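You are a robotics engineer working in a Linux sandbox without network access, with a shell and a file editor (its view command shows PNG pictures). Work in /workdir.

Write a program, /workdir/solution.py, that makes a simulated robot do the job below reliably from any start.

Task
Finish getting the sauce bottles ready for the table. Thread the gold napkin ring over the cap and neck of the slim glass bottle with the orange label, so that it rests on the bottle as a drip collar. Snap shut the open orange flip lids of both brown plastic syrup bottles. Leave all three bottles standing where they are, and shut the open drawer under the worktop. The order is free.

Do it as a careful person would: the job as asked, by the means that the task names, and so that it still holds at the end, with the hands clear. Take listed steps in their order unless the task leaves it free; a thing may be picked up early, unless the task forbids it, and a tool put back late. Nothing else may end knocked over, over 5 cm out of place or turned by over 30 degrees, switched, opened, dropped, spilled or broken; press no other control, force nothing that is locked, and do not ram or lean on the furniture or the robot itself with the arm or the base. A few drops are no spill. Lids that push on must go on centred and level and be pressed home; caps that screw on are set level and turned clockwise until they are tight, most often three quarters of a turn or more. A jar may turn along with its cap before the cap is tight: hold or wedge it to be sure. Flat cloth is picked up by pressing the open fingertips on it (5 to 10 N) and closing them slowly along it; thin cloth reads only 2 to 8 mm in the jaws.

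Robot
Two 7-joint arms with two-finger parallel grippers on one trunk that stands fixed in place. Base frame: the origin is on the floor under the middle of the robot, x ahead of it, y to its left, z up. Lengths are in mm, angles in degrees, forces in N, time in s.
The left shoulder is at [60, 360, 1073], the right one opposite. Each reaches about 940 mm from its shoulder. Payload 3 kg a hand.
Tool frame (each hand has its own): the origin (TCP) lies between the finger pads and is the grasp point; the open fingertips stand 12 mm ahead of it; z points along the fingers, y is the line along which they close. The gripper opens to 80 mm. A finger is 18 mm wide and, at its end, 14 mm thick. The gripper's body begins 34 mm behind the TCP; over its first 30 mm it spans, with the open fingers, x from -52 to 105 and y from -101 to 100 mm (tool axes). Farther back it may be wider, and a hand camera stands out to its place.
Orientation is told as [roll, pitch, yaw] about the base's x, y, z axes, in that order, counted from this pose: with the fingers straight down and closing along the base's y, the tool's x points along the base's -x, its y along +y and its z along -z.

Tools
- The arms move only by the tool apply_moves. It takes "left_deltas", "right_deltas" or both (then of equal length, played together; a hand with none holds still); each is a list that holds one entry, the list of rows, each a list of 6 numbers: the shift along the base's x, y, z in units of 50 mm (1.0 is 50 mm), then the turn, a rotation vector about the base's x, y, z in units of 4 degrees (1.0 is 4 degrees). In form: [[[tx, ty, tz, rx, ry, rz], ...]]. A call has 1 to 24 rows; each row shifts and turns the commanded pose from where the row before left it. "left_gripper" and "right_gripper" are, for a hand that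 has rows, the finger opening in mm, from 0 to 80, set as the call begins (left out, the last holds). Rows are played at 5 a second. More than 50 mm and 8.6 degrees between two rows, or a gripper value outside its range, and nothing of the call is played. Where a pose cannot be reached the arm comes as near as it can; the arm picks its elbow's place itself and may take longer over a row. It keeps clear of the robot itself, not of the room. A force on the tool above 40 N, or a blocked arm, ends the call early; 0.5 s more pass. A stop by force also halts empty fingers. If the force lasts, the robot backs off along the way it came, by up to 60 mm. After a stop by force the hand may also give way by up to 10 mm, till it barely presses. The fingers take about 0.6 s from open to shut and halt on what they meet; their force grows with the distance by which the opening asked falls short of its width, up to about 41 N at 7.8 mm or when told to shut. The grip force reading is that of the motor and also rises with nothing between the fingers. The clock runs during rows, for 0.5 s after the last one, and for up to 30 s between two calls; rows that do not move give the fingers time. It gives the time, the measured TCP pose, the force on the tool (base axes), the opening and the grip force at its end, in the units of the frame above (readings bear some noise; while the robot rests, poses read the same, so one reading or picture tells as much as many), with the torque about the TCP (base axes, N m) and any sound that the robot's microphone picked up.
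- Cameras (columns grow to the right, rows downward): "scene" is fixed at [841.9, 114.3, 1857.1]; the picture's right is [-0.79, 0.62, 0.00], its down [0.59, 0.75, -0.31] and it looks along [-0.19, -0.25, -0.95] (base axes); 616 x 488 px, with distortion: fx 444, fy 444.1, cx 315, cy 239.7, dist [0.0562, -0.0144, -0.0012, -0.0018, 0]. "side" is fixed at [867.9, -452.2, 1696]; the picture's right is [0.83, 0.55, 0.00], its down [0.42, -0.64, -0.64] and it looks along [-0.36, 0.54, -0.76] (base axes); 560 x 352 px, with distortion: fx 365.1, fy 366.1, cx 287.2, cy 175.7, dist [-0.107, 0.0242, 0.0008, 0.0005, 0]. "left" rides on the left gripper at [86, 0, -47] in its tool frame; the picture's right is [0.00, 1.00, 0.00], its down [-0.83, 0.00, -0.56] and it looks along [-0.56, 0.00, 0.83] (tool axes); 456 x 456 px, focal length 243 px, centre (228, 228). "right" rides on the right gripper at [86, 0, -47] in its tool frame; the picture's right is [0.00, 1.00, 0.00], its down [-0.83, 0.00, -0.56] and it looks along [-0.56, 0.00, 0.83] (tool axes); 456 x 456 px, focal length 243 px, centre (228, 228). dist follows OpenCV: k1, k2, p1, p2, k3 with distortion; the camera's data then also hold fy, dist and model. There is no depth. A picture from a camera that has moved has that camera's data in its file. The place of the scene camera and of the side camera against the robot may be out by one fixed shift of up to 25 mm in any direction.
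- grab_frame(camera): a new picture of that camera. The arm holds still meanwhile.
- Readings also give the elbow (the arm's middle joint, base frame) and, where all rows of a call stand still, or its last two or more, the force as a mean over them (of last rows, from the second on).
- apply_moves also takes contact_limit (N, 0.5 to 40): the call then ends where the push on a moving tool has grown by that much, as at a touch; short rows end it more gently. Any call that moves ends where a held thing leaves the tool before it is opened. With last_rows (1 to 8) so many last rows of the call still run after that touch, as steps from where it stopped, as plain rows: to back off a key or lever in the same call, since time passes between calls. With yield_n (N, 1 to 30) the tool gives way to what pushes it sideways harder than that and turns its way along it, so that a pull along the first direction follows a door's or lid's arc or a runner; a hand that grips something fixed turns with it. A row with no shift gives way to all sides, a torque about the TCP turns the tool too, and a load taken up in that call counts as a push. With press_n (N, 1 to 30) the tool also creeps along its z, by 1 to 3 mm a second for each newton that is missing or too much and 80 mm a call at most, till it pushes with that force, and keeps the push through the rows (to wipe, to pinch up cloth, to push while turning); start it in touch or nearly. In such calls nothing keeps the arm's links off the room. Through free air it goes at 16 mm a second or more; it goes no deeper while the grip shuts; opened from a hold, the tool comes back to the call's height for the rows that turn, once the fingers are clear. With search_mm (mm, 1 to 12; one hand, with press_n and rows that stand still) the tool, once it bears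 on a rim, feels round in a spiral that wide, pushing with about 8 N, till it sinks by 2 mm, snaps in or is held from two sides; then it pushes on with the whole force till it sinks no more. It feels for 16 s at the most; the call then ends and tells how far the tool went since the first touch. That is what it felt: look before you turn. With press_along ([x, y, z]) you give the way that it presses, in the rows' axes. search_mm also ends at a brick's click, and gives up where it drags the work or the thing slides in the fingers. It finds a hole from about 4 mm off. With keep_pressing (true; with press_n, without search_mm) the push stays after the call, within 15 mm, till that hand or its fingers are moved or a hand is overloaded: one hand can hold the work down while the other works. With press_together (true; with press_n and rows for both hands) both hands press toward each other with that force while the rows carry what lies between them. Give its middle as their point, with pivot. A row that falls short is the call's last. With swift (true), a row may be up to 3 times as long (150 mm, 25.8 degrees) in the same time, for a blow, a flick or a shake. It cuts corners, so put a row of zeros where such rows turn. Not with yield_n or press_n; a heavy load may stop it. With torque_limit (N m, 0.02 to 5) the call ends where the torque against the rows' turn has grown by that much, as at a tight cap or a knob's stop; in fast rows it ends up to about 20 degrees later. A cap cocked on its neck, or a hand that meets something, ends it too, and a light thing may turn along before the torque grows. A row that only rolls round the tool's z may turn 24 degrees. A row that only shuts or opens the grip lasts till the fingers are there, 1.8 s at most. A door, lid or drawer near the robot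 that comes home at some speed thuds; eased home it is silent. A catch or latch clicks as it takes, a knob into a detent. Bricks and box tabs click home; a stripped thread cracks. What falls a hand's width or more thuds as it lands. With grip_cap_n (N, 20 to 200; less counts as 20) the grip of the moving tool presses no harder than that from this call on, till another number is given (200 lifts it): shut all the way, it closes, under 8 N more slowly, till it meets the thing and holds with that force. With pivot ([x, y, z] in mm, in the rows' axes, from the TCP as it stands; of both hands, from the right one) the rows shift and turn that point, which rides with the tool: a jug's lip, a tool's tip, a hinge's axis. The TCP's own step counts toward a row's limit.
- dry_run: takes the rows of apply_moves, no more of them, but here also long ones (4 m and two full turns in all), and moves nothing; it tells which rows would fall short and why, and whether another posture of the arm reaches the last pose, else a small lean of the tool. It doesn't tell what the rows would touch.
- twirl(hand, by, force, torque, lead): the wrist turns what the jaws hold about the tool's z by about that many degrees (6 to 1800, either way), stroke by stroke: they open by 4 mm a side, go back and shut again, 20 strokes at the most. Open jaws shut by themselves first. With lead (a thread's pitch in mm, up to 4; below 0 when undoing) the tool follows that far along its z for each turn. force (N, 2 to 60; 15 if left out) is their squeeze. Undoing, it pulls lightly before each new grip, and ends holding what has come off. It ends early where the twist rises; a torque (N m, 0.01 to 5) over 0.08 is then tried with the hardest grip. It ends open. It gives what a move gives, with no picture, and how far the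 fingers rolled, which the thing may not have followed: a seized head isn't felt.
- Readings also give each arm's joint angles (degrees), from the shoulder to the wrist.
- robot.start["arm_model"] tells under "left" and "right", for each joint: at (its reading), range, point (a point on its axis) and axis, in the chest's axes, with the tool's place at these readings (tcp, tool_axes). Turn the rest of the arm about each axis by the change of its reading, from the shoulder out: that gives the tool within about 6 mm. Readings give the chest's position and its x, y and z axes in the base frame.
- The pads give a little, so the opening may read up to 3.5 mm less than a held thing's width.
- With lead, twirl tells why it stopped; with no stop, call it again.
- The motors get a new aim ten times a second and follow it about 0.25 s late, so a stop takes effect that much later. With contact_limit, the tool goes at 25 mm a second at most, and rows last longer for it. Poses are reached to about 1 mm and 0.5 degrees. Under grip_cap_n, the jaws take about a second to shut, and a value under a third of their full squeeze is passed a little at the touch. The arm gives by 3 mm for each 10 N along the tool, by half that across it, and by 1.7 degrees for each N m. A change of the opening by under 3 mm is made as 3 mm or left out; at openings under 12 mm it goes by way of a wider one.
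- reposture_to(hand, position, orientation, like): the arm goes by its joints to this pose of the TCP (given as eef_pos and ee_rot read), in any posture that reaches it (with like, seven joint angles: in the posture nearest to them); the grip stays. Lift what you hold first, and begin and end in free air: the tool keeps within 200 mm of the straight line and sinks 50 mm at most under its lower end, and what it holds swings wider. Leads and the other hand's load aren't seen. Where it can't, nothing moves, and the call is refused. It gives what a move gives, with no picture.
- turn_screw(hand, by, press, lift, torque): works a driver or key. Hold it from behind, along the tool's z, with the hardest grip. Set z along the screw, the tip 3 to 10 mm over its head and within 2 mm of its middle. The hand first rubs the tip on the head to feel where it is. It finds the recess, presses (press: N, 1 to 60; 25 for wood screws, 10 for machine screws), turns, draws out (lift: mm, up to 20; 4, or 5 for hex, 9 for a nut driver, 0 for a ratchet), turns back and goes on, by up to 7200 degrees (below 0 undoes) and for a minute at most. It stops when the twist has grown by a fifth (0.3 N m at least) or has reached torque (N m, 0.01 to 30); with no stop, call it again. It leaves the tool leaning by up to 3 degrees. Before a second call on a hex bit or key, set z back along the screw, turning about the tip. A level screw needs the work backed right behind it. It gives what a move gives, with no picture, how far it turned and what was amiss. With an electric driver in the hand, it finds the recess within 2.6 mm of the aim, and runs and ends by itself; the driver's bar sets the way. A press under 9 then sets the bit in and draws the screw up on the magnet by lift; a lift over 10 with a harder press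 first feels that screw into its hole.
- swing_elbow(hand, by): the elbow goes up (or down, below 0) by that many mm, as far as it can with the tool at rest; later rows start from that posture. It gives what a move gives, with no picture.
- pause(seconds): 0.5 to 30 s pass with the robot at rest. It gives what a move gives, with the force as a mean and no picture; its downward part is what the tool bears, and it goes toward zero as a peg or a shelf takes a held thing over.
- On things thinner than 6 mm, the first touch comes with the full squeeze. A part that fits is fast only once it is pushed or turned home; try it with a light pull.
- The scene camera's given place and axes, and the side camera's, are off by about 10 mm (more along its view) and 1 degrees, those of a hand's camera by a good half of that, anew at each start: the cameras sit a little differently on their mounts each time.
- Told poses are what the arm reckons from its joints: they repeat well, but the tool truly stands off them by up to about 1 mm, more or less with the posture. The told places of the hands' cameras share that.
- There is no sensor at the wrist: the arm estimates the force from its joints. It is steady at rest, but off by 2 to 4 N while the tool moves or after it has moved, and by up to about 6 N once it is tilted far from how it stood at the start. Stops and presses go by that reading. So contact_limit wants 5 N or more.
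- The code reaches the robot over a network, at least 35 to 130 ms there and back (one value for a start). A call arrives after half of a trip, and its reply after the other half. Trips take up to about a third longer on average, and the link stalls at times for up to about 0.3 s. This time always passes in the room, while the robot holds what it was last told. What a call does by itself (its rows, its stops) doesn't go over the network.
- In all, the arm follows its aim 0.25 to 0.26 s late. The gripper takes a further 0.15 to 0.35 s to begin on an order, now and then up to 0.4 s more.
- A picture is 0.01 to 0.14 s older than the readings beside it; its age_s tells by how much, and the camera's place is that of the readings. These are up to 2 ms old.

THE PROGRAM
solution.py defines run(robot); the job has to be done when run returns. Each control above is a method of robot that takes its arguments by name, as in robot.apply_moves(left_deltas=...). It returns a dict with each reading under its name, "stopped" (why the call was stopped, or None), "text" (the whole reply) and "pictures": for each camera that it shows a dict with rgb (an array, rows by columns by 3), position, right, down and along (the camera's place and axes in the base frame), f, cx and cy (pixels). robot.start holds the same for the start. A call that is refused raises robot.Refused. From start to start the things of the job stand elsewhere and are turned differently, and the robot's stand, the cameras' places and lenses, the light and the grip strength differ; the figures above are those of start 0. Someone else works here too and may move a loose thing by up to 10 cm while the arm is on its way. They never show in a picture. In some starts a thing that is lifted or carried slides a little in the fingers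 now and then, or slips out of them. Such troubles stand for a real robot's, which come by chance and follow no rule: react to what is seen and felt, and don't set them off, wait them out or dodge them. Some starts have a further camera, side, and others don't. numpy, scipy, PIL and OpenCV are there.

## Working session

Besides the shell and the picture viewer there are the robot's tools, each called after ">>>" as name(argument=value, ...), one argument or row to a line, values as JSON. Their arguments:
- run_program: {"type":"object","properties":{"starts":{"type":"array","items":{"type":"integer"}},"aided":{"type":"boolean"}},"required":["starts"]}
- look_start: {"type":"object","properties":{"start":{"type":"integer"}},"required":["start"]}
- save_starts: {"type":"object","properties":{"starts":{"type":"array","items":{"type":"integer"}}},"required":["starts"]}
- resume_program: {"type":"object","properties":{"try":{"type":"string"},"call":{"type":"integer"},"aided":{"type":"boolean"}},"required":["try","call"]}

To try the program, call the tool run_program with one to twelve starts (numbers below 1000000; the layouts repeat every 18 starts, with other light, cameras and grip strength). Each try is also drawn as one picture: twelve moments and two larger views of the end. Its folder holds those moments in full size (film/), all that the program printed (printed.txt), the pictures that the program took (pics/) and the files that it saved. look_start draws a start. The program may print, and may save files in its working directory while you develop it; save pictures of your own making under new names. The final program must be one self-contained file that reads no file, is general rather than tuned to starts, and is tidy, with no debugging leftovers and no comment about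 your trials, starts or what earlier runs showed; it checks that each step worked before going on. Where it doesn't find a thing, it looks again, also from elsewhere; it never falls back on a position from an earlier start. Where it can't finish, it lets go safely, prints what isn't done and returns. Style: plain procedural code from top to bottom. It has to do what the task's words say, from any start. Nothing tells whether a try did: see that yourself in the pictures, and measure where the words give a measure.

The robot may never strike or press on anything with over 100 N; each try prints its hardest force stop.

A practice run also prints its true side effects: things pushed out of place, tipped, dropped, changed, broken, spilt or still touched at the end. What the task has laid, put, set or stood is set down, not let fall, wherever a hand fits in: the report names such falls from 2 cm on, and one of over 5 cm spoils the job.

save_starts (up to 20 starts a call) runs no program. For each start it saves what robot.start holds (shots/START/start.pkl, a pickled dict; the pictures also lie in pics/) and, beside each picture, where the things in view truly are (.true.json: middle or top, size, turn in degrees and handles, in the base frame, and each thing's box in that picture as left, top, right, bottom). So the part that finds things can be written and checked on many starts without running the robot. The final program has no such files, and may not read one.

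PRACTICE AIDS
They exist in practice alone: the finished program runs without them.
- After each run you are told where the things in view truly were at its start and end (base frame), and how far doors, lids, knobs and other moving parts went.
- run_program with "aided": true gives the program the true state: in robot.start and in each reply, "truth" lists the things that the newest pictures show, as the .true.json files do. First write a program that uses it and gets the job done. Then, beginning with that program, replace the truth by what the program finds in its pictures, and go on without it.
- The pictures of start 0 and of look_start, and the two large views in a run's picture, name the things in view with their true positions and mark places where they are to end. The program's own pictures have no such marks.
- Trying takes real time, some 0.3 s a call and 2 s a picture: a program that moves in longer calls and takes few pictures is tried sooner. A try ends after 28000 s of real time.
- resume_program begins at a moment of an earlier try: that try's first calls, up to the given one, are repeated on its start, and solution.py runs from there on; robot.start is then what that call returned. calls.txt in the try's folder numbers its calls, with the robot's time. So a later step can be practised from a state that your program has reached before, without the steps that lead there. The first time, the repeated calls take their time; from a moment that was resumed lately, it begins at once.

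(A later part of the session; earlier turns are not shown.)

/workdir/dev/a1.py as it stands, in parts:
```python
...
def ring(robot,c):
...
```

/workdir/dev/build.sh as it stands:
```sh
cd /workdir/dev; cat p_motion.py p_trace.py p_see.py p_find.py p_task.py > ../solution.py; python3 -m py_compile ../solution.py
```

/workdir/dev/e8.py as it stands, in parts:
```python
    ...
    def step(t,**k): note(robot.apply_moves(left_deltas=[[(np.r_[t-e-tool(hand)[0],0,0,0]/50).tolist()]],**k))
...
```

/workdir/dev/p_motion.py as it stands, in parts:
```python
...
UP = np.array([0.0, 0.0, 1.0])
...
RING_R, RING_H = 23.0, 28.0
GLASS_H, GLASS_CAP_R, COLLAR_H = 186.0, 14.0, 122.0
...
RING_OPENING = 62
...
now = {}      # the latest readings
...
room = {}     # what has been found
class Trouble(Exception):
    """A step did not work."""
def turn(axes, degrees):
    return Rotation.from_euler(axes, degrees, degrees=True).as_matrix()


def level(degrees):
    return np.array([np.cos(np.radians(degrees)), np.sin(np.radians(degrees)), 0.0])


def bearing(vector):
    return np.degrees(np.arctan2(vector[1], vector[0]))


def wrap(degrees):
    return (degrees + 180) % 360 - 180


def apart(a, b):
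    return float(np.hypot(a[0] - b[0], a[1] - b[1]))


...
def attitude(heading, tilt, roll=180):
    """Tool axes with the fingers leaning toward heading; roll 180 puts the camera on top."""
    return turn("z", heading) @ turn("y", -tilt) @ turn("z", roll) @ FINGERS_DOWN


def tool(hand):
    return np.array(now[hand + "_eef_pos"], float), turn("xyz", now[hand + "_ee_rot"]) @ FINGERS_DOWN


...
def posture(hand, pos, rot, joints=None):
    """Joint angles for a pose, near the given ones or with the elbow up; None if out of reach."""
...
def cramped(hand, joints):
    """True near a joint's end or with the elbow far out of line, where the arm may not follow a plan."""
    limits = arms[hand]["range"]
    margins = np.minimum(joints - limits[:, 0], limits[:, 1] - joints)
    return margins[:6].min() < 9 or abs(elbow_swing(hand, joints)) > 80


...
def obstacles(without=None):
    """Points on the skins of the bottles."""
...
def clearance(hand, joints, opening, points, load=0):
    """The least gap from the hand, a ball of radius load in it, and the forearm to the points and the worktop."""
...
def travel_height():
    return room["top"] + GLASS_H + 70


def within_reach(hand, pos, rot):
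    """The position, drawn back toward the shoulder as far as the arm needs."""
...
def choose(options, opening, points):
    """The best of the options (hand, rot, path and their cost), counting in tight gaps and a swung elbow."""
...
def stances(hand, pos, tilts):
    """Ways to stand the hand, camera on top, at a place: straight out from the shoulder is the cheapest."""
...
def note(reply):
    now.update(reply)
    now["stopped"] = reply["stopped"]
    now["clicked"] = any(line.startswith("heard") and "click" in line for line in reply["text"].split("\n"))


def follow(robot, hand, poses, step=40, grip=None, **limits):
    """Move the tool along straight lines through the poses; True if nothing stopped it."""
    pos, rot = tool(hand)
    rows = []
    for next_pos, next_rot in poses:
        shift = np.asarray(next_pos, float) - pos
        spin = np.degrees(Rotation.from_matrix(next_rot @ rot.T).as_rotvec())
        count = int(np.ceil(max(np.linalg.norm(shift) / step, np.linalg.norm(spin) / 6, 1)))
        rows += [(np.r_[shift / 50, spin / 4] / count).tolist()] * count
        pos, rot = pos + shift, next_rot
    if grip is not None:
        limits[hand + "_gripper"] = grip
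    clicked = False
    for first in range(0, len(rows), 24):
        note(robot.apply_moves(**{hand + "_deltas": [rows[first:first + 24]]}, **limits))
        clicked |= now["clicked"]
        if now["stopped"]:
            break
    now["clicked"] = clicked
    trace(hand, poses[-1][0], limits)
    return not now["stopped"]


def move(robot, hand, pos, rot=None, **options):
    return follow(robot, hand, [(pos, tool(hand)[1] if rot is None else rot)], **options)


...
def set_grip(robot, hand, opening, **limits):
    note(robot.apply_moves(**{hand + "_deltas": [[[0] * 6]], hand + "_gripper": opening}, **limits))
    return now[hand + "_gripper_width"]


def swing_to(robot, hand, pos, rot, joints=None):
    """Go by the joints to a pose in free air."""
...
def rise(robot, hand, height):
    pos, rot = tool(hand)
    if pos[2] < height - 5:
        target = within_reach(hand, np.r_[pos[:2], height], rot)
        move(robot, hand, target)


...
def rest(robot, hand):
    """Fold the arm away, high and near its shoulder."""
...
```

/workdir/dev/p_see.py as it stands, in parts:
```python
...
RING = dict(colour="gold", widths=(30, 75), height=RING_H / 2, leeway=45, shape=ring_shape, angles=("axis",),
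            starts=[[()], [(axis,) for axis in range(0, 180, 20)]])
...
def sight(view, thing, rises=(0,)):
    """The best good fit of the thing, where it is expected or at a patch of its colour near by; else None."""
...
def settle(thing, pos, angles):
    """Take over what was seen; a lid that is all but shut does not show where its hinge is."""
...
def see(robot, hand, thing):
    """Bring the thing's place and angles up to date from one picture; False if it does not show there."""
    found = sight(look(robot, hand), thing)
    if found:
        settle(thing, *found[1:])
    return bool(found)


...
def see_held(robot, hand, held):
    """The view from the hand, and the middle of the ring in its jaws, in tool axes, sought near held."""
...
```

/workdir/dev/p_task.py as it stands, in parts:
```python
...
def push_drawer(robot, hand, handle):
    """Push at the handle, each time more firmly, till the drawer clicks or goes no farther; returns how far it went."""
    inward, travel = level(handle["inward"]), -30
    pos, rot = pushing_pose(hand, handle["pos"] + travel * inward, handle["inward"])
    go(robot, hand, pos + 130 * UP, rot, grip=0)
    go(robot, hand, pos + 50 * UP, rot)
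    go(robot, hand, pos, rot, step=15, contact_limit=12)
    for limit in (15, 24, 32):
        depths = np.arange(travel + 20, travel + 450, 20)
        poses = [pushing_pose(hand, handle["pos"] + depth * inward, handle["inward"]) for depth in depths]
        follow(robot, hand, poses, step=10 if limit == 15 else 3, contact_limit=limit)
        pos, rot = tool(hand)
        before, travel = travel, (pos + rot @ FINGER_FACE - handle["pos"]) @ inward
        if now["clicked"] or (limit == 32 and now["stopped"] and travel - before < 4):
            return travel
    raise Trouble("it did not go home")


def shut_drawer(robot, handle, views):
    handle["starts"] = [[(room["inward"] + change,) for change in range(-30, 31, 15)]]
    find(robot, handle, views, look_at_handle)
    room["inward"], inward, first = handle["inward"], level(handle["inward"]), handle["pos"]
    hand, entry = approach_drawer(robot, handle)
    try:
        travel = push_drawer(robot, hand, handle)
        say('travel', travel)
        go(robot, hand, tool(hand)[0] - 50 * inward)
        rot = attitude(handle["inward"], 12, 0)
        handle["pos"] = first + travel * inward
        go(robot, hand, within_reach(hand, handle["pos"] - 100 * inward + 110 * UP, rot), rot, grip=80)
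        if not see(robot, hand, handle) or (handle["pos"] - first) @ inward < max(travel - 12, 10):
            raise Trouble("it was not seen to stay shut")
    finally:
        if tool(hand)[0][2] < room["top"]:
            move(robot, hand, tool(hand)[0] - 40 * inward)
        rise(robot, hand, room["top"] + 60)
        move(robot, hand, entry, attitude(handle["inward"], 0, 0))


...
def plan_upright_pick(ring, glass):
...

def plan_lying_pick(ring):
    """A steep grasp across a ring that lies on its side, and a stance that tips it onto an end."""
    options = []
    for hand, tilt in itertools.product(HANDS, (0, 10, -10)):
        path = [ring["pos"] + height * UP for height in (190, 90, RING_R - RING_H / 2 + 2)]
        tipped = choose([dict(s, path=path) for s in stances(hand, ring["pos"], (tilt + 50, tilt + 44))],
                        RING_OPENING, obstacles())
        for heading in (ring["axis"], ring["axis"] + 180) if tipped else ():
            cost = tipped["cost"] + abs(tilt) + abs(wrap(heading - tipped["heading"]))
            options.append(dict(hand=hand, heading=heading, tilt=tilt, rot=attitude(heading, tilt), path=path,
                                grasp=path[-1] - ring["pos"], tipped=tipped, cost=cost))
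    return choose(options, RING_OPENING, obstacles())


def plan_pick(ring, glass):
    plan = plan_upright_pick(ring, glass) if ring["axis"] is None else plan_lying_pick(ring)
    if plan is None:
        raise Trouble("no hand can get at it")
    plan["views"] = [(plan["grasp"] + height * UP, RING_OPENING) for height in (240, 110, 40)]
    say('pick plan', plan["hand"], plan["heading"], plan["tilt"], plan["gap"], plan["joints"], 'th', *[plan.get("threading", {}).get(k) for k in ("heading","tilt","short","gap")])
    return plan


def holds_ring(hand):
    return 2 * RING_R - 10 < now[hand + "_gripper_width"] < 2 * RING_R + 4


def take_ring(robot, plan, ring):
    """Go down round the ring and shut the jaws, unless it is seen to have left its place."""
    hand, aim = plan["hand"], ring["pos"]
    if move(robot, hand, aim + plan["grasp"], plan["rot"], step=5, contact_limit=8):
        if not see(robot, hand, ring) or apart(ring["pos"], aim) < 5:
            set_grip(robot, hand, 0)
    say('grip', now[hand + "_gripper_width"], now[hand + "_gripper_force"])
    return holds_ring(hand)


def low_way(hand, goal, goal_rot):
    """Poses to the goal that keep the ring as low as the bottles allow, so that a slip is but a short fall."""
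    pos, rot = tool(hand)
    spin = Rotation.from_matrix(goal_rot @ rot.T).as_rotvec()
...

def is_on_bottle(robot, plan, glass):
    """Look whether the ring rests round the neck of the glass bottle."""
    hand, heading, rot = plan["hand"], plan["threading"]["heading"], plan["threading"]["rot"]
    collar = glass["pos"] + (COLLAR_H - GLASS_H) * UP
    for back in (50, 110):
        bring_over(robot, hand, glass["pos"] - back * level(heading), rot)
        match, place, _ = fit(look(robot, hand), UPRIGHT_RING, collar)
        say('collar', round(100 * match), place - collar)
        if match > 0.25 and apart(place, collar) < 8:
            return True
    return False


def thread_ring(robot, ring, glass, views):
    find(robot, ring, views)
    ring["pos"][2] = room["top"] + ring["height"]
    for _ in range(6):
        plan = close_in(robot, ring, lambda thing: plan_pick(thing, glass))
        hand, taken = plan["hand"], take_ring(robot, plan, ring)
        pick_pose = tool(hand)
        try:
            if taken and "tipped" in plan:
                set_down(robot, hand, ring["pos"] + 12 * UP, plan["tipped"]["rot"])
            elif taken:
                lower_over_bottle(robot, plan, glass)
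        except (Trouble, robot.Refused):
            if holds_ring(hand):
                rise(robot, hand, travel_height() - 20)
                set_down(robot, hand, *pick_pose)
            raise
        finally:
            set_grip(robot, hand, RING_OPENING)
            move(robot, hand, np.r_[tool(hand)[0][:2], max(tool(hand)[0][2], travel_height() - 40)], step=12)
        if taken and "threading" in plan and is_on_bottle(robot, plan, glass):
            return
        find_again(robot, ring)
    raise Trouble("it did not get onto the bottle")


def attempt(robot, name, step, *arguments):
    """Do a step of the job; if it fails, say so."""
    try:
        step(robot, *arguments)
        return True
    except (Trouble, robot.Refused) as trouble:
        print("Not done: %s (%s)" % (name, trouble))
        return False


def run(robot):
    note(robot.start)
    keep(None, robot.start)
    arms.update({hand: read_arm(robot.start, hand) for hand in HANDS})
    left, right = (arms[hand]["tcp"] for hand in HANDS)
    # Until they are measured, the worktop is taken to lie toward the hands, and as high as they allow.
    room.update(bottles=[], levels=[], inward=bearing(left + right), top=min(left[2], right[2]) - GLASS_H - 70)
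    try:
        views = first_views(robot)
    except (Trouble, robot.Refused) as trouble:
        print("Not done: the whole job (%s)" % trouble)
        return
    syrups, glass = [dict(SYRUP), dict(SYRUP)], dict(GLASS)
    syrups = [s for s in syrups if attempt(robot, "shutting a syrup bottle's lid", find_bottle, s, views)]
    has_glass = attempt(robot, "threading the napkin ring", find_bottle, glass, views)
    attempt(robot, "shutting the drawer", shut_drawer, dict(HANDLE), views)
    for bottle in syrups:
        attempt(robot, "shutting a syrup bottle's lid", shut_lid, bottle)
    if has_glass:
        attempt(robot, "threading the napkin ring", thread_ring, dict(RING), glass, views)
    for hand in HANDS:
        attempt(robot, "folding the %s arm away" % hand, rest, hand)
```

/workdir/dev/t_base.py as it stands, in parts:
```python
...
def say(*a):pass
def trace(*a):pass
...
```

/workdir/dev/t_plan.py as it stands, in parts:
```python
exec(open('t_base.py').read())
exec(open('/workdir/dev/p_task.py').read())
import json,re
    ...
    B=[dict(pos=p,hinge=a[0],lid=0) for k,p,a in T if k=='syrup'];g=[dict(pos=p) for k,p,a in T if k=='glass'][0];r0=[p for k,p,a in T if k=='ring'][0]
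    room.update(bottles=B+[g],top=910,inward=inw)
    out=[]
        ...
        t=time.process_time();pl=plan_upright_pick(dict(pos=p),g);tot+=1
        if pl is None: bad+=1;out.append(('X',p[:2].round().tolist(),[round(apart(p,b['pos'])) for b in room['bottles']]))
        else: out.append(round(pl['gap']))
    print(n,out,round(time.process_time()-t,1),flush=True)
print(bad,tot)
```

```bash
cd /workdir/dev; python3 - <<'E'
s=open('p_motion.py').read()
old=s[s.index('def follow('):s.index('def move(')]
new='''def legs(hand, poses):
    """The shift and the turn that lead from the tool's pose to each of the poses in turn."""
    pos, rot = tool(hand)
    for next_pos, next_rot in poses:
        yield next_pos - pos, np.degrees(Rotation.from_matrix(next_rot @ rot.T).as_rotvec())
        pos, rot = next_pos, next_rot


def is_at(hand, pos, rot):
    shift, spin = next(legs(hand, [(pos, rot)]))
    return np.linalg.norm(shift) < 3.5 and np.linalg.norm(spin) < 2.5


def can_follow(robot, hand, poses):
    """Whether the arm, from its present posture, gets through the poses with no joint at its end."""
    rows = [np.r_[shift / 50, spin / 4].tolist() for shift, spin in legs(hand, poses)]
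    text = robot.dry_run(**{hand + "_deltas": [rows]})["text"] if len(rows) <= 24 else 'fall short'
    say('dry', len(rows), text[:200])
    return len(rows) <= 24 and "fall short" not in robot.dry_run(**{hand + "_deltas": [rows]})["text"]


def follow(robot, hand, poses, step=40, grip=None, **limits):
    """Move the tool along straight lines through the poses; True if nothing stopped it."""
    rows = []
    for shift, spin in legs(hand, poses):
        count = int(np.ceil(max(np.linalg.norm(shift) / step, np.linalg.norm(spin) / 6, 1)))
        rows += [(np.r_[shift / 50, spin / 4] / count).tolist()] * count
    if grip is not None:
        limits[hand + "_gripper"] = grip
    clicked = False
    for first in range(0, len(rows), 24):
        note(robot.apply_moves(**{hand + "_deltas": [rows[first:first + 24]]}, **limits))
        clicked |= now["clicked"]
        if now["stopped"]:
            break
    now["clicked"] = clicked
    trace(hand, poses[-1][0], limits)
    return not now["stopped"]


'''
s=s.replace(old,new)
s=s.replace('''    text = robot.dry_run(**{hand + "_deltas": [rows]})["text"] if len(rows) <= 24 else 'fall short'
    say('dry', len(rows), text[:200])
''','''    say('dry', len(rows), len(rows) <= 24 and robot.dry_run(**{hand + "_deltas": [rows]})["text"][:200])
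''')
open('p_motion.py','w').write(s)

s=open('p_task.py').read()
s=s.replace("follow(robot, hand, poses, step=10 if limit == 15 else 3, contact_limit=limit)","follow(robot, hand, poses, step=3, contact_limit=limit)")
s=s.replace('''            raise Trouble("it was not seen to stay shut")
''','''            raise Trouble("it was not seen to stay shut")
        room["edge"] = handle["pos"] @ inward
''')
s=s[:s.index('def plan_lying_pick')]+'''def plan_lying_pick(ring):
    """A steep grasp across a ring that lies on its side, and a pose that tips it onto an end."""
    options = []
    for hand, tilt in itertools.product(HANDS, (0, 10, -10)):
        path = [ring["pos"] + height * UP for height in (190, 90, RING_R - RING_H / 2 + 2)]
        tipped = choose([dict(s, path=path) for s in stances(hand, ring["pos"], (tilt + 50, tilt + 44))],
                        RING_OPENING, obstacles())
        for heading in (ring["axis"], ring["axis"] + 180) if tipped else ():
            cost = tipped["cost"] + abs(tilt) + abs(wrap(heading - tipped["heading"]))
            options.append(dict(hand=hand, heading=heading, tilt=tilt, rot=attitude(heading, tilt), path=path,
                                grasp=path[-1] - ring["pos"], put=(path[-1], tipped["rot"]), cost=cost))
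    return choose(options, RING_OPENING, obstacles())


def plan_shift(ring, glass):
    """A steep grasp of a ring that stands too awkwardly for threading, and a better place to put it."""
    places = [ring["pos"] + 90 * level(room["inward"] + side) for side in (180, 135, -135, 90, -90)]
    places = [ring["home"]] + [place for place in places if place @ level(room["inward"]) > room["edge"] + 70]
    for place in places:
        if all(apart(place, bottle["pos"]) > 70 for bottle in room["bottles"]):
            path = [pos + height * UP for pos in (ring["pos"], place) for height in (190, 90, 4)]
            options = [dict(stance, path=path, grasp=4 * UP, put=(path[-1], stance["rot"]))
                       for hand in HANDS for stance in stances(hand, ring["pos"], (15, 0, 30, -10))]
            plan = plan_upright_pick(dict(pos=place), glass) and choose(options, RING_OPENING, obstacles())
            if plan:
                return plan
    return None


def plan_pick(ring, glass):
    """A grasp of the ring, either for threading it or for putting it down so that it can be taken for that."""
    if ring["axis"] is None:
        plan = plan_upright_pick(ring, glass) or plan_shift(ring, glass)
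    else:
        plan = plan_lying_pick(ring)
    if plan is None:
        raise Trouble("no hand can get at it")
    plan["views"] = [(plan["grasp"] + height * UP, RING_OPENING) for height in (240, 110, 40)]
    say('pick plan', plan["hand"], plan["heading"], plan["tilt"], plan["gap"], plan["joints"], 'th', *[plan.get("threading", {}).get(k) for k in ("heading","tilt","short","gap")])
    return plan


def holds_ring(hand):
    return 2 * RING_R - 10 < now[hand + "_gripper_width"] < 2 * RING_R + 4


def take_ring(robot, plan, ring):
    """Go down round the ring and shut the jaws, unless it is seen to have left its place."""
    hand, aim = plan["hand"], ring["pos"]
    move(robot, hand, aim + plan["grasp"], plan["rot"], step=5, contact_limit=8)
    if is_at(hand, aim + plan["grasp"], plan["rot"]) and (not see(robot, hand, ring) or apart(ring["pos"], aim) < 5):
        set_grip(robot, hand, 0)
    say('grip', now[hand + "_gripper_width"], now[hand + "_gripper_force"])
    return holds_ring(hand)


def low_way(hand, goal, goal_rot):
    """Poses to the goal that keep the ring as low as the bottles allow, so that a slip is but a short fall."""
    pos, rot = tool(hand)
    spin = Rotation.from_matrix(goal_rot @ rot.T).as_rotvec()
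    points, way = obstacles(), [(pos + 20 * UP, rot)]
    last, last_rot = way[0]
    for share in np.linspace(0, 1, int(max(apart(pos, goal) / 18, np.linalg.norm(spin) / 0.08)) + 2):
        place = np.r_[(pos + share * (goal - pos))[:2], last[2]]
        turned = Rotation.from_rotvec(share * spin).as_matrix() @ rot
        while place[2] < travel_height():
            joints = posture(hand, place, turned)
            if joints is not None and not cramped(hand, joints) and clearance(hand, joints, 46, points, 32) > 18:
                break
            place[2] += 15
        if place[2] > last[2]:
            way += [(last, last_rot), (np.r_[last[:2], place[2]], last_rot)]
        last, last_rot = place, turned
    say('way', [int(p[2]) for p, r in way])
    return way + [(last, last_rot), (goal, goal_rot)]


def carry(robot, hand, pos, rot, onward):
    """Take the ring to a pose in a posture that can go on through the onward places; True if it got there."""
    way = low_way(hand, pos, rot)
    if not can_follow(robot, hand, way + [(place, rot) for place in onward]):
        rise(robot, hand, travel_height() + 90)
        swing_to(robot, hand, within_reach(hand, np.r_[pos[:2], travel_height() + 90], rot), rot)
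        way = [(within_reach(hand, np.r_[pos[:2], travel_height()], rot), rot), (pos, rot)]
    return holds_ring(hand) and follow(robot, hand, way, step=20) and is_at(hand, pos, rot)


def set_down(robot, hand, pos, rot):
    """Carry the ring to a pose on the worktop and lower it till it stands."""
    for _ in range(2):
        if holds_ring(hand) and carry(robot, hand, pos + 25 * UP, rot, [pos]):
            move(robot, hand, pos - 3 * UP, rot, step=3, contact_limit=6)
            return


def threading_path(threading, glass, held):
    """Where the TCP is with the ring beside the cap, over the cap, and on the bottle's shoulder."""
    over = glass["pos"] + 36 * UP - threading["rot"] @ held
    return over - 45 * level(threading["heading"]), over, over + (COLLAR_H - GLASS_H - 36 + threading["short"]) * UP


def lower_over_bottle(robot, plan, glass):
    """Carry the held ring to the glass bottle and down over its cap, or till it leaves the jaws."""
    hand, threading = plan["hand"], plan["threading"]
    rot, held = threading["rot"], -plan["rot"].T @ plan["grasp"]
    for count in range(4):
        beside, over, seat = threading_path(threading, glass, held)
        arrived = carry(robot, hand, beside - 10 * count * level(threading["heading"]), rot, [over, seat])
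        if arrived:
            view, held = see_held(robot, hand, held)
            found = sight(view, glass)
        if arrived and found:
            settle(glass, *found[1:])
            _, over, seat = threading_path(threading, glass, held)
            rise(robot, hand, over[2])
            move(robot, hand, over, rot, step=10)
            if holds_ring(hand) and is_at(hand, over, rot) and can_follow(robot, hand, [(seat, rot)]):
                held = see_held(robot, hand, held)[1]
                _, over, seat = threading_path(threading, glass, held)
                move(robot, hand, over - 8 * UP, rot, step=4)
                move(robot, hand, seat, rot, step=4, contact_limit=7)
                if tool(hand)[0][2] - seat[2] + threading["short"] < 30:
                    return
                move(robot, hand, over, rot, step=8)
        if not holds_ring(hand):
            return
    raise Trouble("it does not go over the cap")


'''+s[s.index('def is_on_bottle'):]
s=s.replace('''    ring["pos"][2] = room["top"] + ring["height"]
    for _ in range(6):''','''    ring["pos"][2] = room["top"] + ring["height"]
    ring.setdefault("home", ring["pos"])
    for _ in range(6):''')
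s=s.replace('''            if taken and "tipped" in plan:
                set_down(robot, hand, ring["pos"] + 12 * UP, plan["tipped"]["rot"])''','''            if taken and "put" in plan:
                set_down(robot, hand, *plan["put"])''')
s=s.replace('''            if holds_ring(hand):
                rise(robot, hand, travel_height() - 20)
                set_down(robot, hand, *pick_pose)
            raise''','''            set_down(robot, hand, *pick_pose)
            raise''')
old=s[s.index('def attempt'):s.index('def run(')]
new='''def attempt(robot, name, step, *arguments, tries=1):
    """Do a step of the job; if it fails, fold the arms away and try again, or say that it is not done."""
    for count in range(tries):
        try:
            for hand in HANDS if count else ():
                rest(robot, hand)
            step(robot, *arguments)
            return True
        except (Trouble, robot.Refused) as trouble:
            reason = str(trouble)
            say('TROUBLE', name, reason)
    print("Not done: %s (%s)" % (name, reason))
    return False


'''
s=s.replace(old,new)
s=s.replace('''    room.update(bottles=[], levels=[], inward=bearing(left + right), top=min(left[2], right[2]) - GLASS_H - 70)''','''    room.update(inward=bearing(left + right), top=min(left[2], right[2]) - GLASS_H - 70)
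    room.update(bottles=[], levels=[], edge=np.inf)''')
s=s.replace("shut_lid, bottle)","shut_lid, bottle, tries=2)").replace("thread_ring, dict(RING), glass, views)","thread_ring, dict(RING), glass, views, tries=2)")
open('p_task.py','w').write(s)
s=open('t_plan.py').read()
s=s.replace("room.update(bottles=B+[g],top=910,inward=inw)","room.update(bottles=B+[g],top=910,inward=inw,edge=B[0]['pos']@level(inw)-205)")
s=s.replace("if pl is None: bad+=1;out.append(('X',p[:2].round().tolist(),[round(apart(p,b['pos'])) for b in room['bottles']]))\n        else: out.append(round(pl['gap']))","""if pl is None:
            pl=plan_shift(dict(pos=p,home=r0),g);bad+=pl is None
            out.append(('S' if pl else 'X',p[:2].round().tolist(),[round(apart(p,b['pos'])) for b in room['bottles']],pl and (pl['tilt'],round(pl['gap']),pl['put'][0].round().tolist()),round(time.process_time()-t)))""")
s=s.replace("print(n,out,round(time.process_time()-t,1),flush=True)","print(n,out,flush=True) if out else 0")
open('t_plan.py','w').write(s)
E
sh build.sh; (timeout 570 python3 t_plan.py 2 14 > /tmp/a.txt 2>&1 &) ; timeout 570 python3 t_plan.py 3 14 > /tmp/b.txt 2>&1; cat /tmp/a.txt /tmp/b.txt
```

```text
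5 [('S', [559.0, 567.0], [181, 203, 141], (-10, 16, [571.0, 651.0, 928.0]), 5), ('S', [516.0, 732.0], [71, 351, 285], (-10, 4, [571.0, 651.0, 928.0]), 5)]
6 [('X', [911.0, 211.0], [119, 463, 289], None, 5), ('X', [919.0, 213.0], [126, 467, 296], None, 5), ('X', [891.0, 205.0], [100, 454, 270], None, 6)]
11 [('S', [387.0, 760.0], [79, 459, 174], (-10, 11, [323.0, 697.0, 928.0]), 5)]
17 [('X', [720.0, -33.0], [240, 196, 61], None, 5)]
4 252
5 [('S', [538.0, 574.0], [163, 224, 137], (-10, 12, [571.0, 651.0, 928.0]), 5), ('S', [534.0, 567.0], [167, 224, 129], (-10, 9, [571.0, 651.0, 928.0]), 5), ('S', [514.0, 582.0], [144, 249, 136], (-10, 10, [571.0, 651.0, 928.0]), 5)]
6 [('X', [860.0, 204.0], [79, 450, 245], None, 4), ('X', [891.0, 173.0], [81, 423, 250], None, 5)]
17 [('X', [748.0, -64.0], [259, 155, 65], None, 7), ('X', [743.0, -52.0], [250, 167, 65], None, 7)]
4 252
```

```bash
cd /workdir/dev; sed -i 's/(15, 0, 30, -10))\]/(15, 0, 30, -10, -20))]/' p_task.py; sh build.sh; cat > p_force.py <<'E'


_upright = plan_upright_pick
def plan_upright_pick(ring, glass):
    room.setdefault("first", ring["pos"].copy())
    if apart(ring["pos"], room["first"]) < 30 and room["inward"] < 20:
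        return None
    return _upright(ring, glass)
E
cat p_force.py >> ../solution.py
```

```text
(no output)
```

>>> run_program(
  starts=[5006,1009,33],
  aided=true,
)

```text
start 5006: the program ran to its end; ended at 201 s after 121 calls; force stops 0; side effects: none; picture: runs/024_start5006/film.png
truly, at the start (base frame, mm): napkin ring middle [459.0, 572.0, 924.0], turned 62.0 degrees; tangy sauce bottle middle [660.0, 556.0, 1001.0], turned -12.0 degrees; top end drawer middle [644.0, 351.0, 796.0], slid to 140.0 (shut 0.0, open 420.0); maple flavour bottle flip lid middle [434.0, 726.0, 1094.0], turned to 110.0 degrees (shut 0.0, open 150.0); second maple flavour bottle flip lid middle [710.0, 464.0, 1094.0], turned to 110.0 degrees (shut 0.0, open 150.0); lid middle [660.0, 556.0, 1087.0], turned -12.0 degrees
truly, at the end (base frame, mm): napkin ring middle [660.0, 556.0, 1032.0], turned 25.0 degrees; tangy sauce bottle middle [660.0, 556.0, 1001.0], turned -12.0 degrees; top end drawer middle [743.0, 450.0, 796.0], slid to 0.0 (shut 0.0, open 420.0); maple flavour bottle flip lid middle [413.0, 746.0, 1081.0], turned to 0.0 degrees (shut 0.0, open 150.0); second maple flavour bottle flip lid middle [689.0, 485.0, 1081.0], turned to -0.0 degrees (shut 0.0, open 150.0); lid middle [660.0, 556.0, 1087.0], turned -12.0 degrees
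truly, parts that move: top end drawer slides from 0 (shut) to 420 (open) mm: 140 at the start, -0 to 140 on the way, 0 at the end; maple flavour bottle flip lid turns from 0 (shut) to 150 (open) degrees: 110 at the start, 0 to 110 on the way, 0 at the end; second maple flavour bottle flip lid turns from 0 (shut) to 150 (open) degrees: 110 at the start, -0 to 110 on the way, -0 at the end; blender speed dial turns from 0 (shut) to 120 (open) degrees: 0 at the start, 0 to 0 on the way, 0 at the end; hob minus key slides from 0 (shut) to 2 (open) mm: -0 at the start, -0 to -0 on the way, -0 at the end; hob plus key slides from 0 (shut) to 2 (open) mm: -0 at the start, -0 to -0 on the way, -0 at the end; second end drawer slides from 0 (shut) to 420 (open) mm: 0 at the start, 0 to 0 on the way, 0 at the end; third end drawer slides from 0 (shut) to 420 (open) mm: 0 at the start, 0 to 0 on the way, 0 at the end

start 1009: the program ran to its end; ended at 288 s after 178 calls; force stops 0; side effects: none; picture: runs/024_start1009/film.png
truly, at the start (base frame, mm): napkin ring middle [786.0, 5.0, 924.0], turned -146.0 degrees; tangy sauce bottle middle [878.0, 69.0, 1001.0], turned 10.0 degrees; top end drawer middle [703.0, -257.0, 796.0], slid to 140.0 (shut 0.0, open 420.0); maple flavour bottle flip lid middle [820.0, 156.0, 1094.0], turned to 110.0 degrees (shut 0.0, open 150.0); second maple flavour bottle flip lid middle [830.0, -224.0, 1094.0], turned to 110.0 degrees (shut 0.0, open 150.0); lid middle [878.0, 69.0, 1087.0], turned 10.0 degrees; maple flavour bottle middle [820.0, 185.0, 993.0], turned -180.0 degrees
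truly, at the end (base frame, mm): napkin ring middle [876.0, 68.0, 1032.0], turned -139.0 degrees; tangy sauce bottle middle [878.0, 69.0, 1002.0], turned 10.0 degrees; top end drawer middle [843.0, -257.0, 796.0], slid to -0.0 (shut 0.0, open 420.0); maple flavour bottle flip lid middle [820.0, 185.0, 1081.0], turned to -0.0 degrees (shut 0.0, open 150.0); second maple flavour bottle flip lid middle [830.0, -195.0, 1081.0], turned to -0.0 degrees (shut 0.0, open 150.0)
truly, parts that move: top end drawer slides from 0 (shut) to 420 (open) mm: 140 at the start, -0 to 140 on the way, -0 at the end; maple flavour bottle flip lid turns from 0 (shut) to 150 (open) degrees: 110 at the start, -0 to 110 on the way, -0 at the end; second maple flavour bottle flip lid turns from 0 (shut) to 150 (open) degrees: 110 at the start, -0 to 110 on the way, -0 at the end; blender speed dial turns from 0 (shut) to 120 (open) degrees: 0 at the start, 0 to 0 on the way, 0 at the end; hob plus key slides from 0 (shut) to 2 (open) mm: -0 at the start, -0 to -0 on the way, -0 at the end; hob minus key slides from 0 (shut) to 2 (open) mm: -0 at the start, -0 to -0 on the way, -0 at the end; third end drawer slides from 0 (shut) to 420 (open) mm: 0 at the start, 0 to 0 on the way, 0 at the end; second end drawer slides from 0 (shut) to 420 (open) mm: 0 at the start, 0 to 0 on the way, 0 at the end

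start 33: the program ran to its end; ended at 233 s after 114 calls; force stops 0; side effects: none; picture: runs/024_start33/film.png
truly, at the start (base frame, mm): napkin ring middle [682.0, 292.0, 924.0], turned 79.0 degrees; tangy sauce bottle middle [747.0, 119.0, 1001.0], turned 75.0 degrees; top end drawer middle [703.0, -157.0, 796.0], slid to 140.0 (shut 0.0, open 420.0); maple flavour bottle flip lid middle [820.0, 256.0, 1094.0], turned to 110.0 degrees (shut 0.0, open 150.0); second maple flavour bottle flip lid middle [830.0, -124.0, 1094.0], turned to 110.0 degrees (shut 0.0, open 150.0); lid middle [747.0, 119.0, 1087.0], turned 75.0 degrees; maple flavour bottle middle [820.0, 285.0, 993.0], turned -180.0 degrees; maple flavour bottle middle [830.0, -95.0, 993.0], turned -180.0 degrees
truly, at the end (base frame, mm): napkin ring middle [682.0, 292.0, 924.0], turned 79.0 degrees; tangy sauce bottle middle [747.0, 119.0, 1001.0], turned 75.0 degrees; top end drawer middle [843.0, -157.0, 796.0], slid to -0.0 (shut 0.0, open 420.0); maple flavour bottle flip lid middle [820.0, 285.0, 1081.0], turned to 0.0 degrees (shut 0.0, open 150.0); second maple flavour bottle flip lid middle [830.0, -95.0, 1081.0], turned to -0.0 degrees (shut 0.0, open 150.0)
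truly, parts that move: top end drawer slides from 0 (shut) to 420 (open) mm: 140 at the start, -0 to 140 on the way, -0 at the end; maple flavour bottle flip lid turns from 0 (shut) to 150 (open) degrees: 110 at the start, 0 to 110 on the way, 0 at the end; second maple flavour bottle flip lid turns from 0 (shut) to 150 (open) degrees: 110 at the start, -0 to 110 on the way, -0 at the end; hob plus key slides from 0 (shut) to 2 (open) mm: -0 at the start, -0 to -0 on the way, -0 at the end; hob minus key slides from 0 (shut) to 2 (open) mm: -0 at the start, -0 to -0 on the way, -0 at the end; blender speed dial turns from 0 (shut) to 120 (open) degrees: 0 at the start, 0 to 0 on the way, 0 at the end; second end drawer slides from 0 (shut) to 420 (open) mm: 0 at the start, 0 to 0 on the way, 0 at the end; third end drawer slides from 0 (shut) to 420 (open) mm: 0 at the start, 0 to 0 on the way, 0 at the end
Not done: threading the napkin ring (no hand can get at it)
```

```bash
cd /workdir/runs; for d in 024_*; do echo == $d; head -5 $d/printed.txt; grep -B1 "^travel" $d/trace.txt | cut -c1-230; awk '/^pick plan/{p=1} p' $d/trace.txt | grep -v "^  *pic\|ERR\|sight" | sed 's/, /,/g' | grep -A1 "^pick plan\|^grip\|^dry\|TROUBLE\|held\|collar" | grep -v "^--" | cut -c1-200; done
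```

```text
== 024_start1009
   l 104.2 [598.3, -258.7, 812.9] err 279.5 q [42, 64, 18, 63, -65, 46, 91] sw 32 F [-1.7, 3.6, -2.4] w 0.0 {'contact_limit': 15} stopped in row 12 (left hand): the force on the tool changed by as muc ['heard: click']
travel 132.4
pick plan left -22.0 15 30.4 [29.9,33.5,-0.6,96.7,-2.8,34.9,-170.5] th None None None None
   l 192.2 [775.7,11.9,1166.2] err 0.8 q [25,44,2,44,-3,78,-175] sw 2 F [-0.5,2.0,-1.1] w 0.0   
grip 44.8 36.2
way [948]
dry 4 every row is in reach
   l 203.4 [695.9,6.2,954.0] err 0.8 q [29,31,1,96,-4,38,-170] sw 1 F [-1.5,1.7,-1.1] w 44.8   
pick plan right 30.0 45 62.0 [29.9,33.4,0.0,113.4,0.0,-11.8,-180.0] th 35.7 48 1 28.4
   l 223.0 [682.7,74.3,1237.0] err 1.0 q [20,2,4,107,6,31,-188] sw 1 F [-1.6,3.2,-0.4] w 61.8   
pick plan right 25.9 45 62.0 [25.8,26.4,0.1,126.3,0.1,-17.8,-180.1] th 35.7 48 1 28.4
   r 252.7 [664.4,-66.3,1166.8] err 0.5 q [15,2,11,120,0,12,-181] sw 2 F [1.6,1.4,1.2] w 62.2   
grip 45.0 35.8
way [950,950,1115,1115,1145]
dry 9 every row is in reach
   r 267.0 [837.9,41.3,1138.8] err 0.6 q [11,44,24,66,-15,25,-184] sw 35 F [1.3,1.8,0.3] w 45.0   
   held 87 [-2.8,-0.5,7.1] 45.0
   r 269.3 [872.0,66.3,1138.8] err 3.0 q [21,65,21,28,-13,42,-188] sw 1 F [1.2,1.4,-0.4] w 45.0   ['right hand out of reach,approached as far as the arm can: row 5 (row 5: the arm is stretched; short 
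dry 1 every row is in reach
   held 86 [-2.2,-0.8,6.9] 45.0
   r 270.8 [873.1,67.6,1130.9] err 1.3 q [22,65,17,27,-8,41,-190] sw 0 F [2.4,0.8,-0.5] w 45.0   
collar 45 [-2.6,-0.9,0.0]
   r 282.5 [836.6,41.3,1234.8] err 1.7 q [19,43,14,51,-2,39,-190] sw 13 F [1.2,0.7,0.9] w 62.0   
== 024_start33
Not done: threading the napkin ring (no hand can get at it)
   l 120.0 [598.0, -159.2, 812.8] err 278.3 q [47, 48, -2, 90, -59, 28, 97] sw -5 F [-2.4, -0.1, -1.4] w 0.0 {'contact_limit': 15} stopped in row 12 (left hand): the force on the tool changed by as muc ['heard: click']
travel 133.6
== 024_start5006
   r 91.8 [569.8, 274.6, 813.7] err 281.0 q [48, 58, 1, 80, -29, 6, 33] sw 2 F [-3.9, -2.3, 2.6] w 0.0 {'contact_limit': 15} stopped in row 12 (right hand): the force on the tool changed by as mu ['heard: click']
travel 130.9
pick plan left 52.1 40 97.2 [-88.5,-9.6,55.8,150.1,-111.6,6.2,-48.5] th 10.1 40 1 11.4
   l 163.8 [457.5,569.7,1166.9] err 1.0 q [-36,-37,10,152,-21,30,-138] sw -44 F [-1.0,3.7,-2.1] w 0.0   
grip 44.3 30.8
way [953,953,1118,1118,1148]
dry 9 left hand would fall short: row 5,6,7,8,9 (row 5: joint 1,6 at its end (1 is at the shoulder); short by 22.0 mm and 1.0 degrees; another posture of the arm reaches the last pose)
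   l 175.9 [457.4,568.4,1257.7] err 0.6 q [-32,-39,7,141,-18,43,-144] sw -34 F [0.4,1.1,-0.9] w 44.3   
   held 80 [-0.8,0.3,9.8] 44.3
   l 181.8 [656.4,555.2,1141.0] err 0.8 q [-12,-3,-6,128,15,16,-200] sw 2 F [2.6,1.5,-2.6] w 44.3   
dry 1 every row is in reach
   held 79 [-0.4,0.2,9.4] 44.3
   l 183.4 [656.4,556.2,1133.3] err 0.6 q [-12,-3,-6,128,16,16,-201] sw 1 F [1.3,0.9,-1.3] w 44.3   
collar 47 [-1.1,0.4,0.0]
   l 194.9 [612.3,548.2,1236.9] err 1.3 q [-40,-16,19,126,22,32,-205] sw -30 F [0.0,2.0,-1.6] w 61.6   
```

```bash
cd /workdir; ls; ls dev; cat dev/final.py; cat dev/build.sh; wc -l dev/p_*.py
```

```text
__pycache__
dev
pics
runs
shots
solution.py
start0
a1.py
aided_ok.py
build.sh
common.py
crop.py
data.py
e1.py
e10.py
e2.py
e3.py
e4.py
e5.py
e6.py
e7.py
e8.py
e9.py
final.py
kin.py
old_motion.py
old_task.py
ov.py
p_arm.py
p_find.py
p_force.py
p_motion.py
p_resume.py
p_see.py
p_task.py
p_tip.py
p_trace.py
p_truth.py
plan0.py
pv.py
sheet.py
summ.py
t_act.py
t_base.py
t_bot.py
t_cal.py
t_col.py
t_dim.py
t_dim2.py
t_dr.py
t_fit.py
t_hand.py
t_low.py
t_plan.py
t_rank.py
t_see.py
t_sv.py
t_tab.py
t_tab2.py
t_tab3.py
v1.py
view.py
import re
HEAD = '''"""Shut the drawer, snap both syrup bottles' flip lids shut, and thread the napkin ring onto the glass bottle.

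Things are found by their colour and placed by laying their outlines on the hand cameras' pictures. Each step looks
again as the hand comes near, and checks its result. Lengths are in mm, angles in degrees, forces in N.
"""
'''
text = HEAD + "".join(open("/workdir/dev/%s.py" % p).read() for p in ("p_motion", "p_see", "p_find", "p_task"))
text = re.sub(r"^ *(say|trace|check|keep)\(.*\n", "", text, flags=re.M)
text = text.replace('keep(camera, robot.grab_frame(camera=camera))', 'robot.grab_frame(camera=camera)')
assert not re.search(r"\b(say|trace|check|keep|open)\(", text)
compile(text, "solution.py", "exec")
open("/workdir/solution.py", "w").write(text)
print(len(text.split("\n")), "lines; longest", max(map(len, text.split("\n"))))
cd /workdir/dev; cat p_motion.py p_trace.py p_see.py p_find.py p_task.py > ../solution.py; python3 -m py_compile ../solution.py
   60 dev/p_arm.py
   95 dev/p_find.py
    8 dev/p_force.py
  354 dev/p_motion.py
   31 dev/p_resume.py
  271 dev/p_see.py
  386 dev/p_task.py
   42 dev/p_tip.py
   27 dev/p_trace.py
   32 dev/p_truth.py
 1306 total
```

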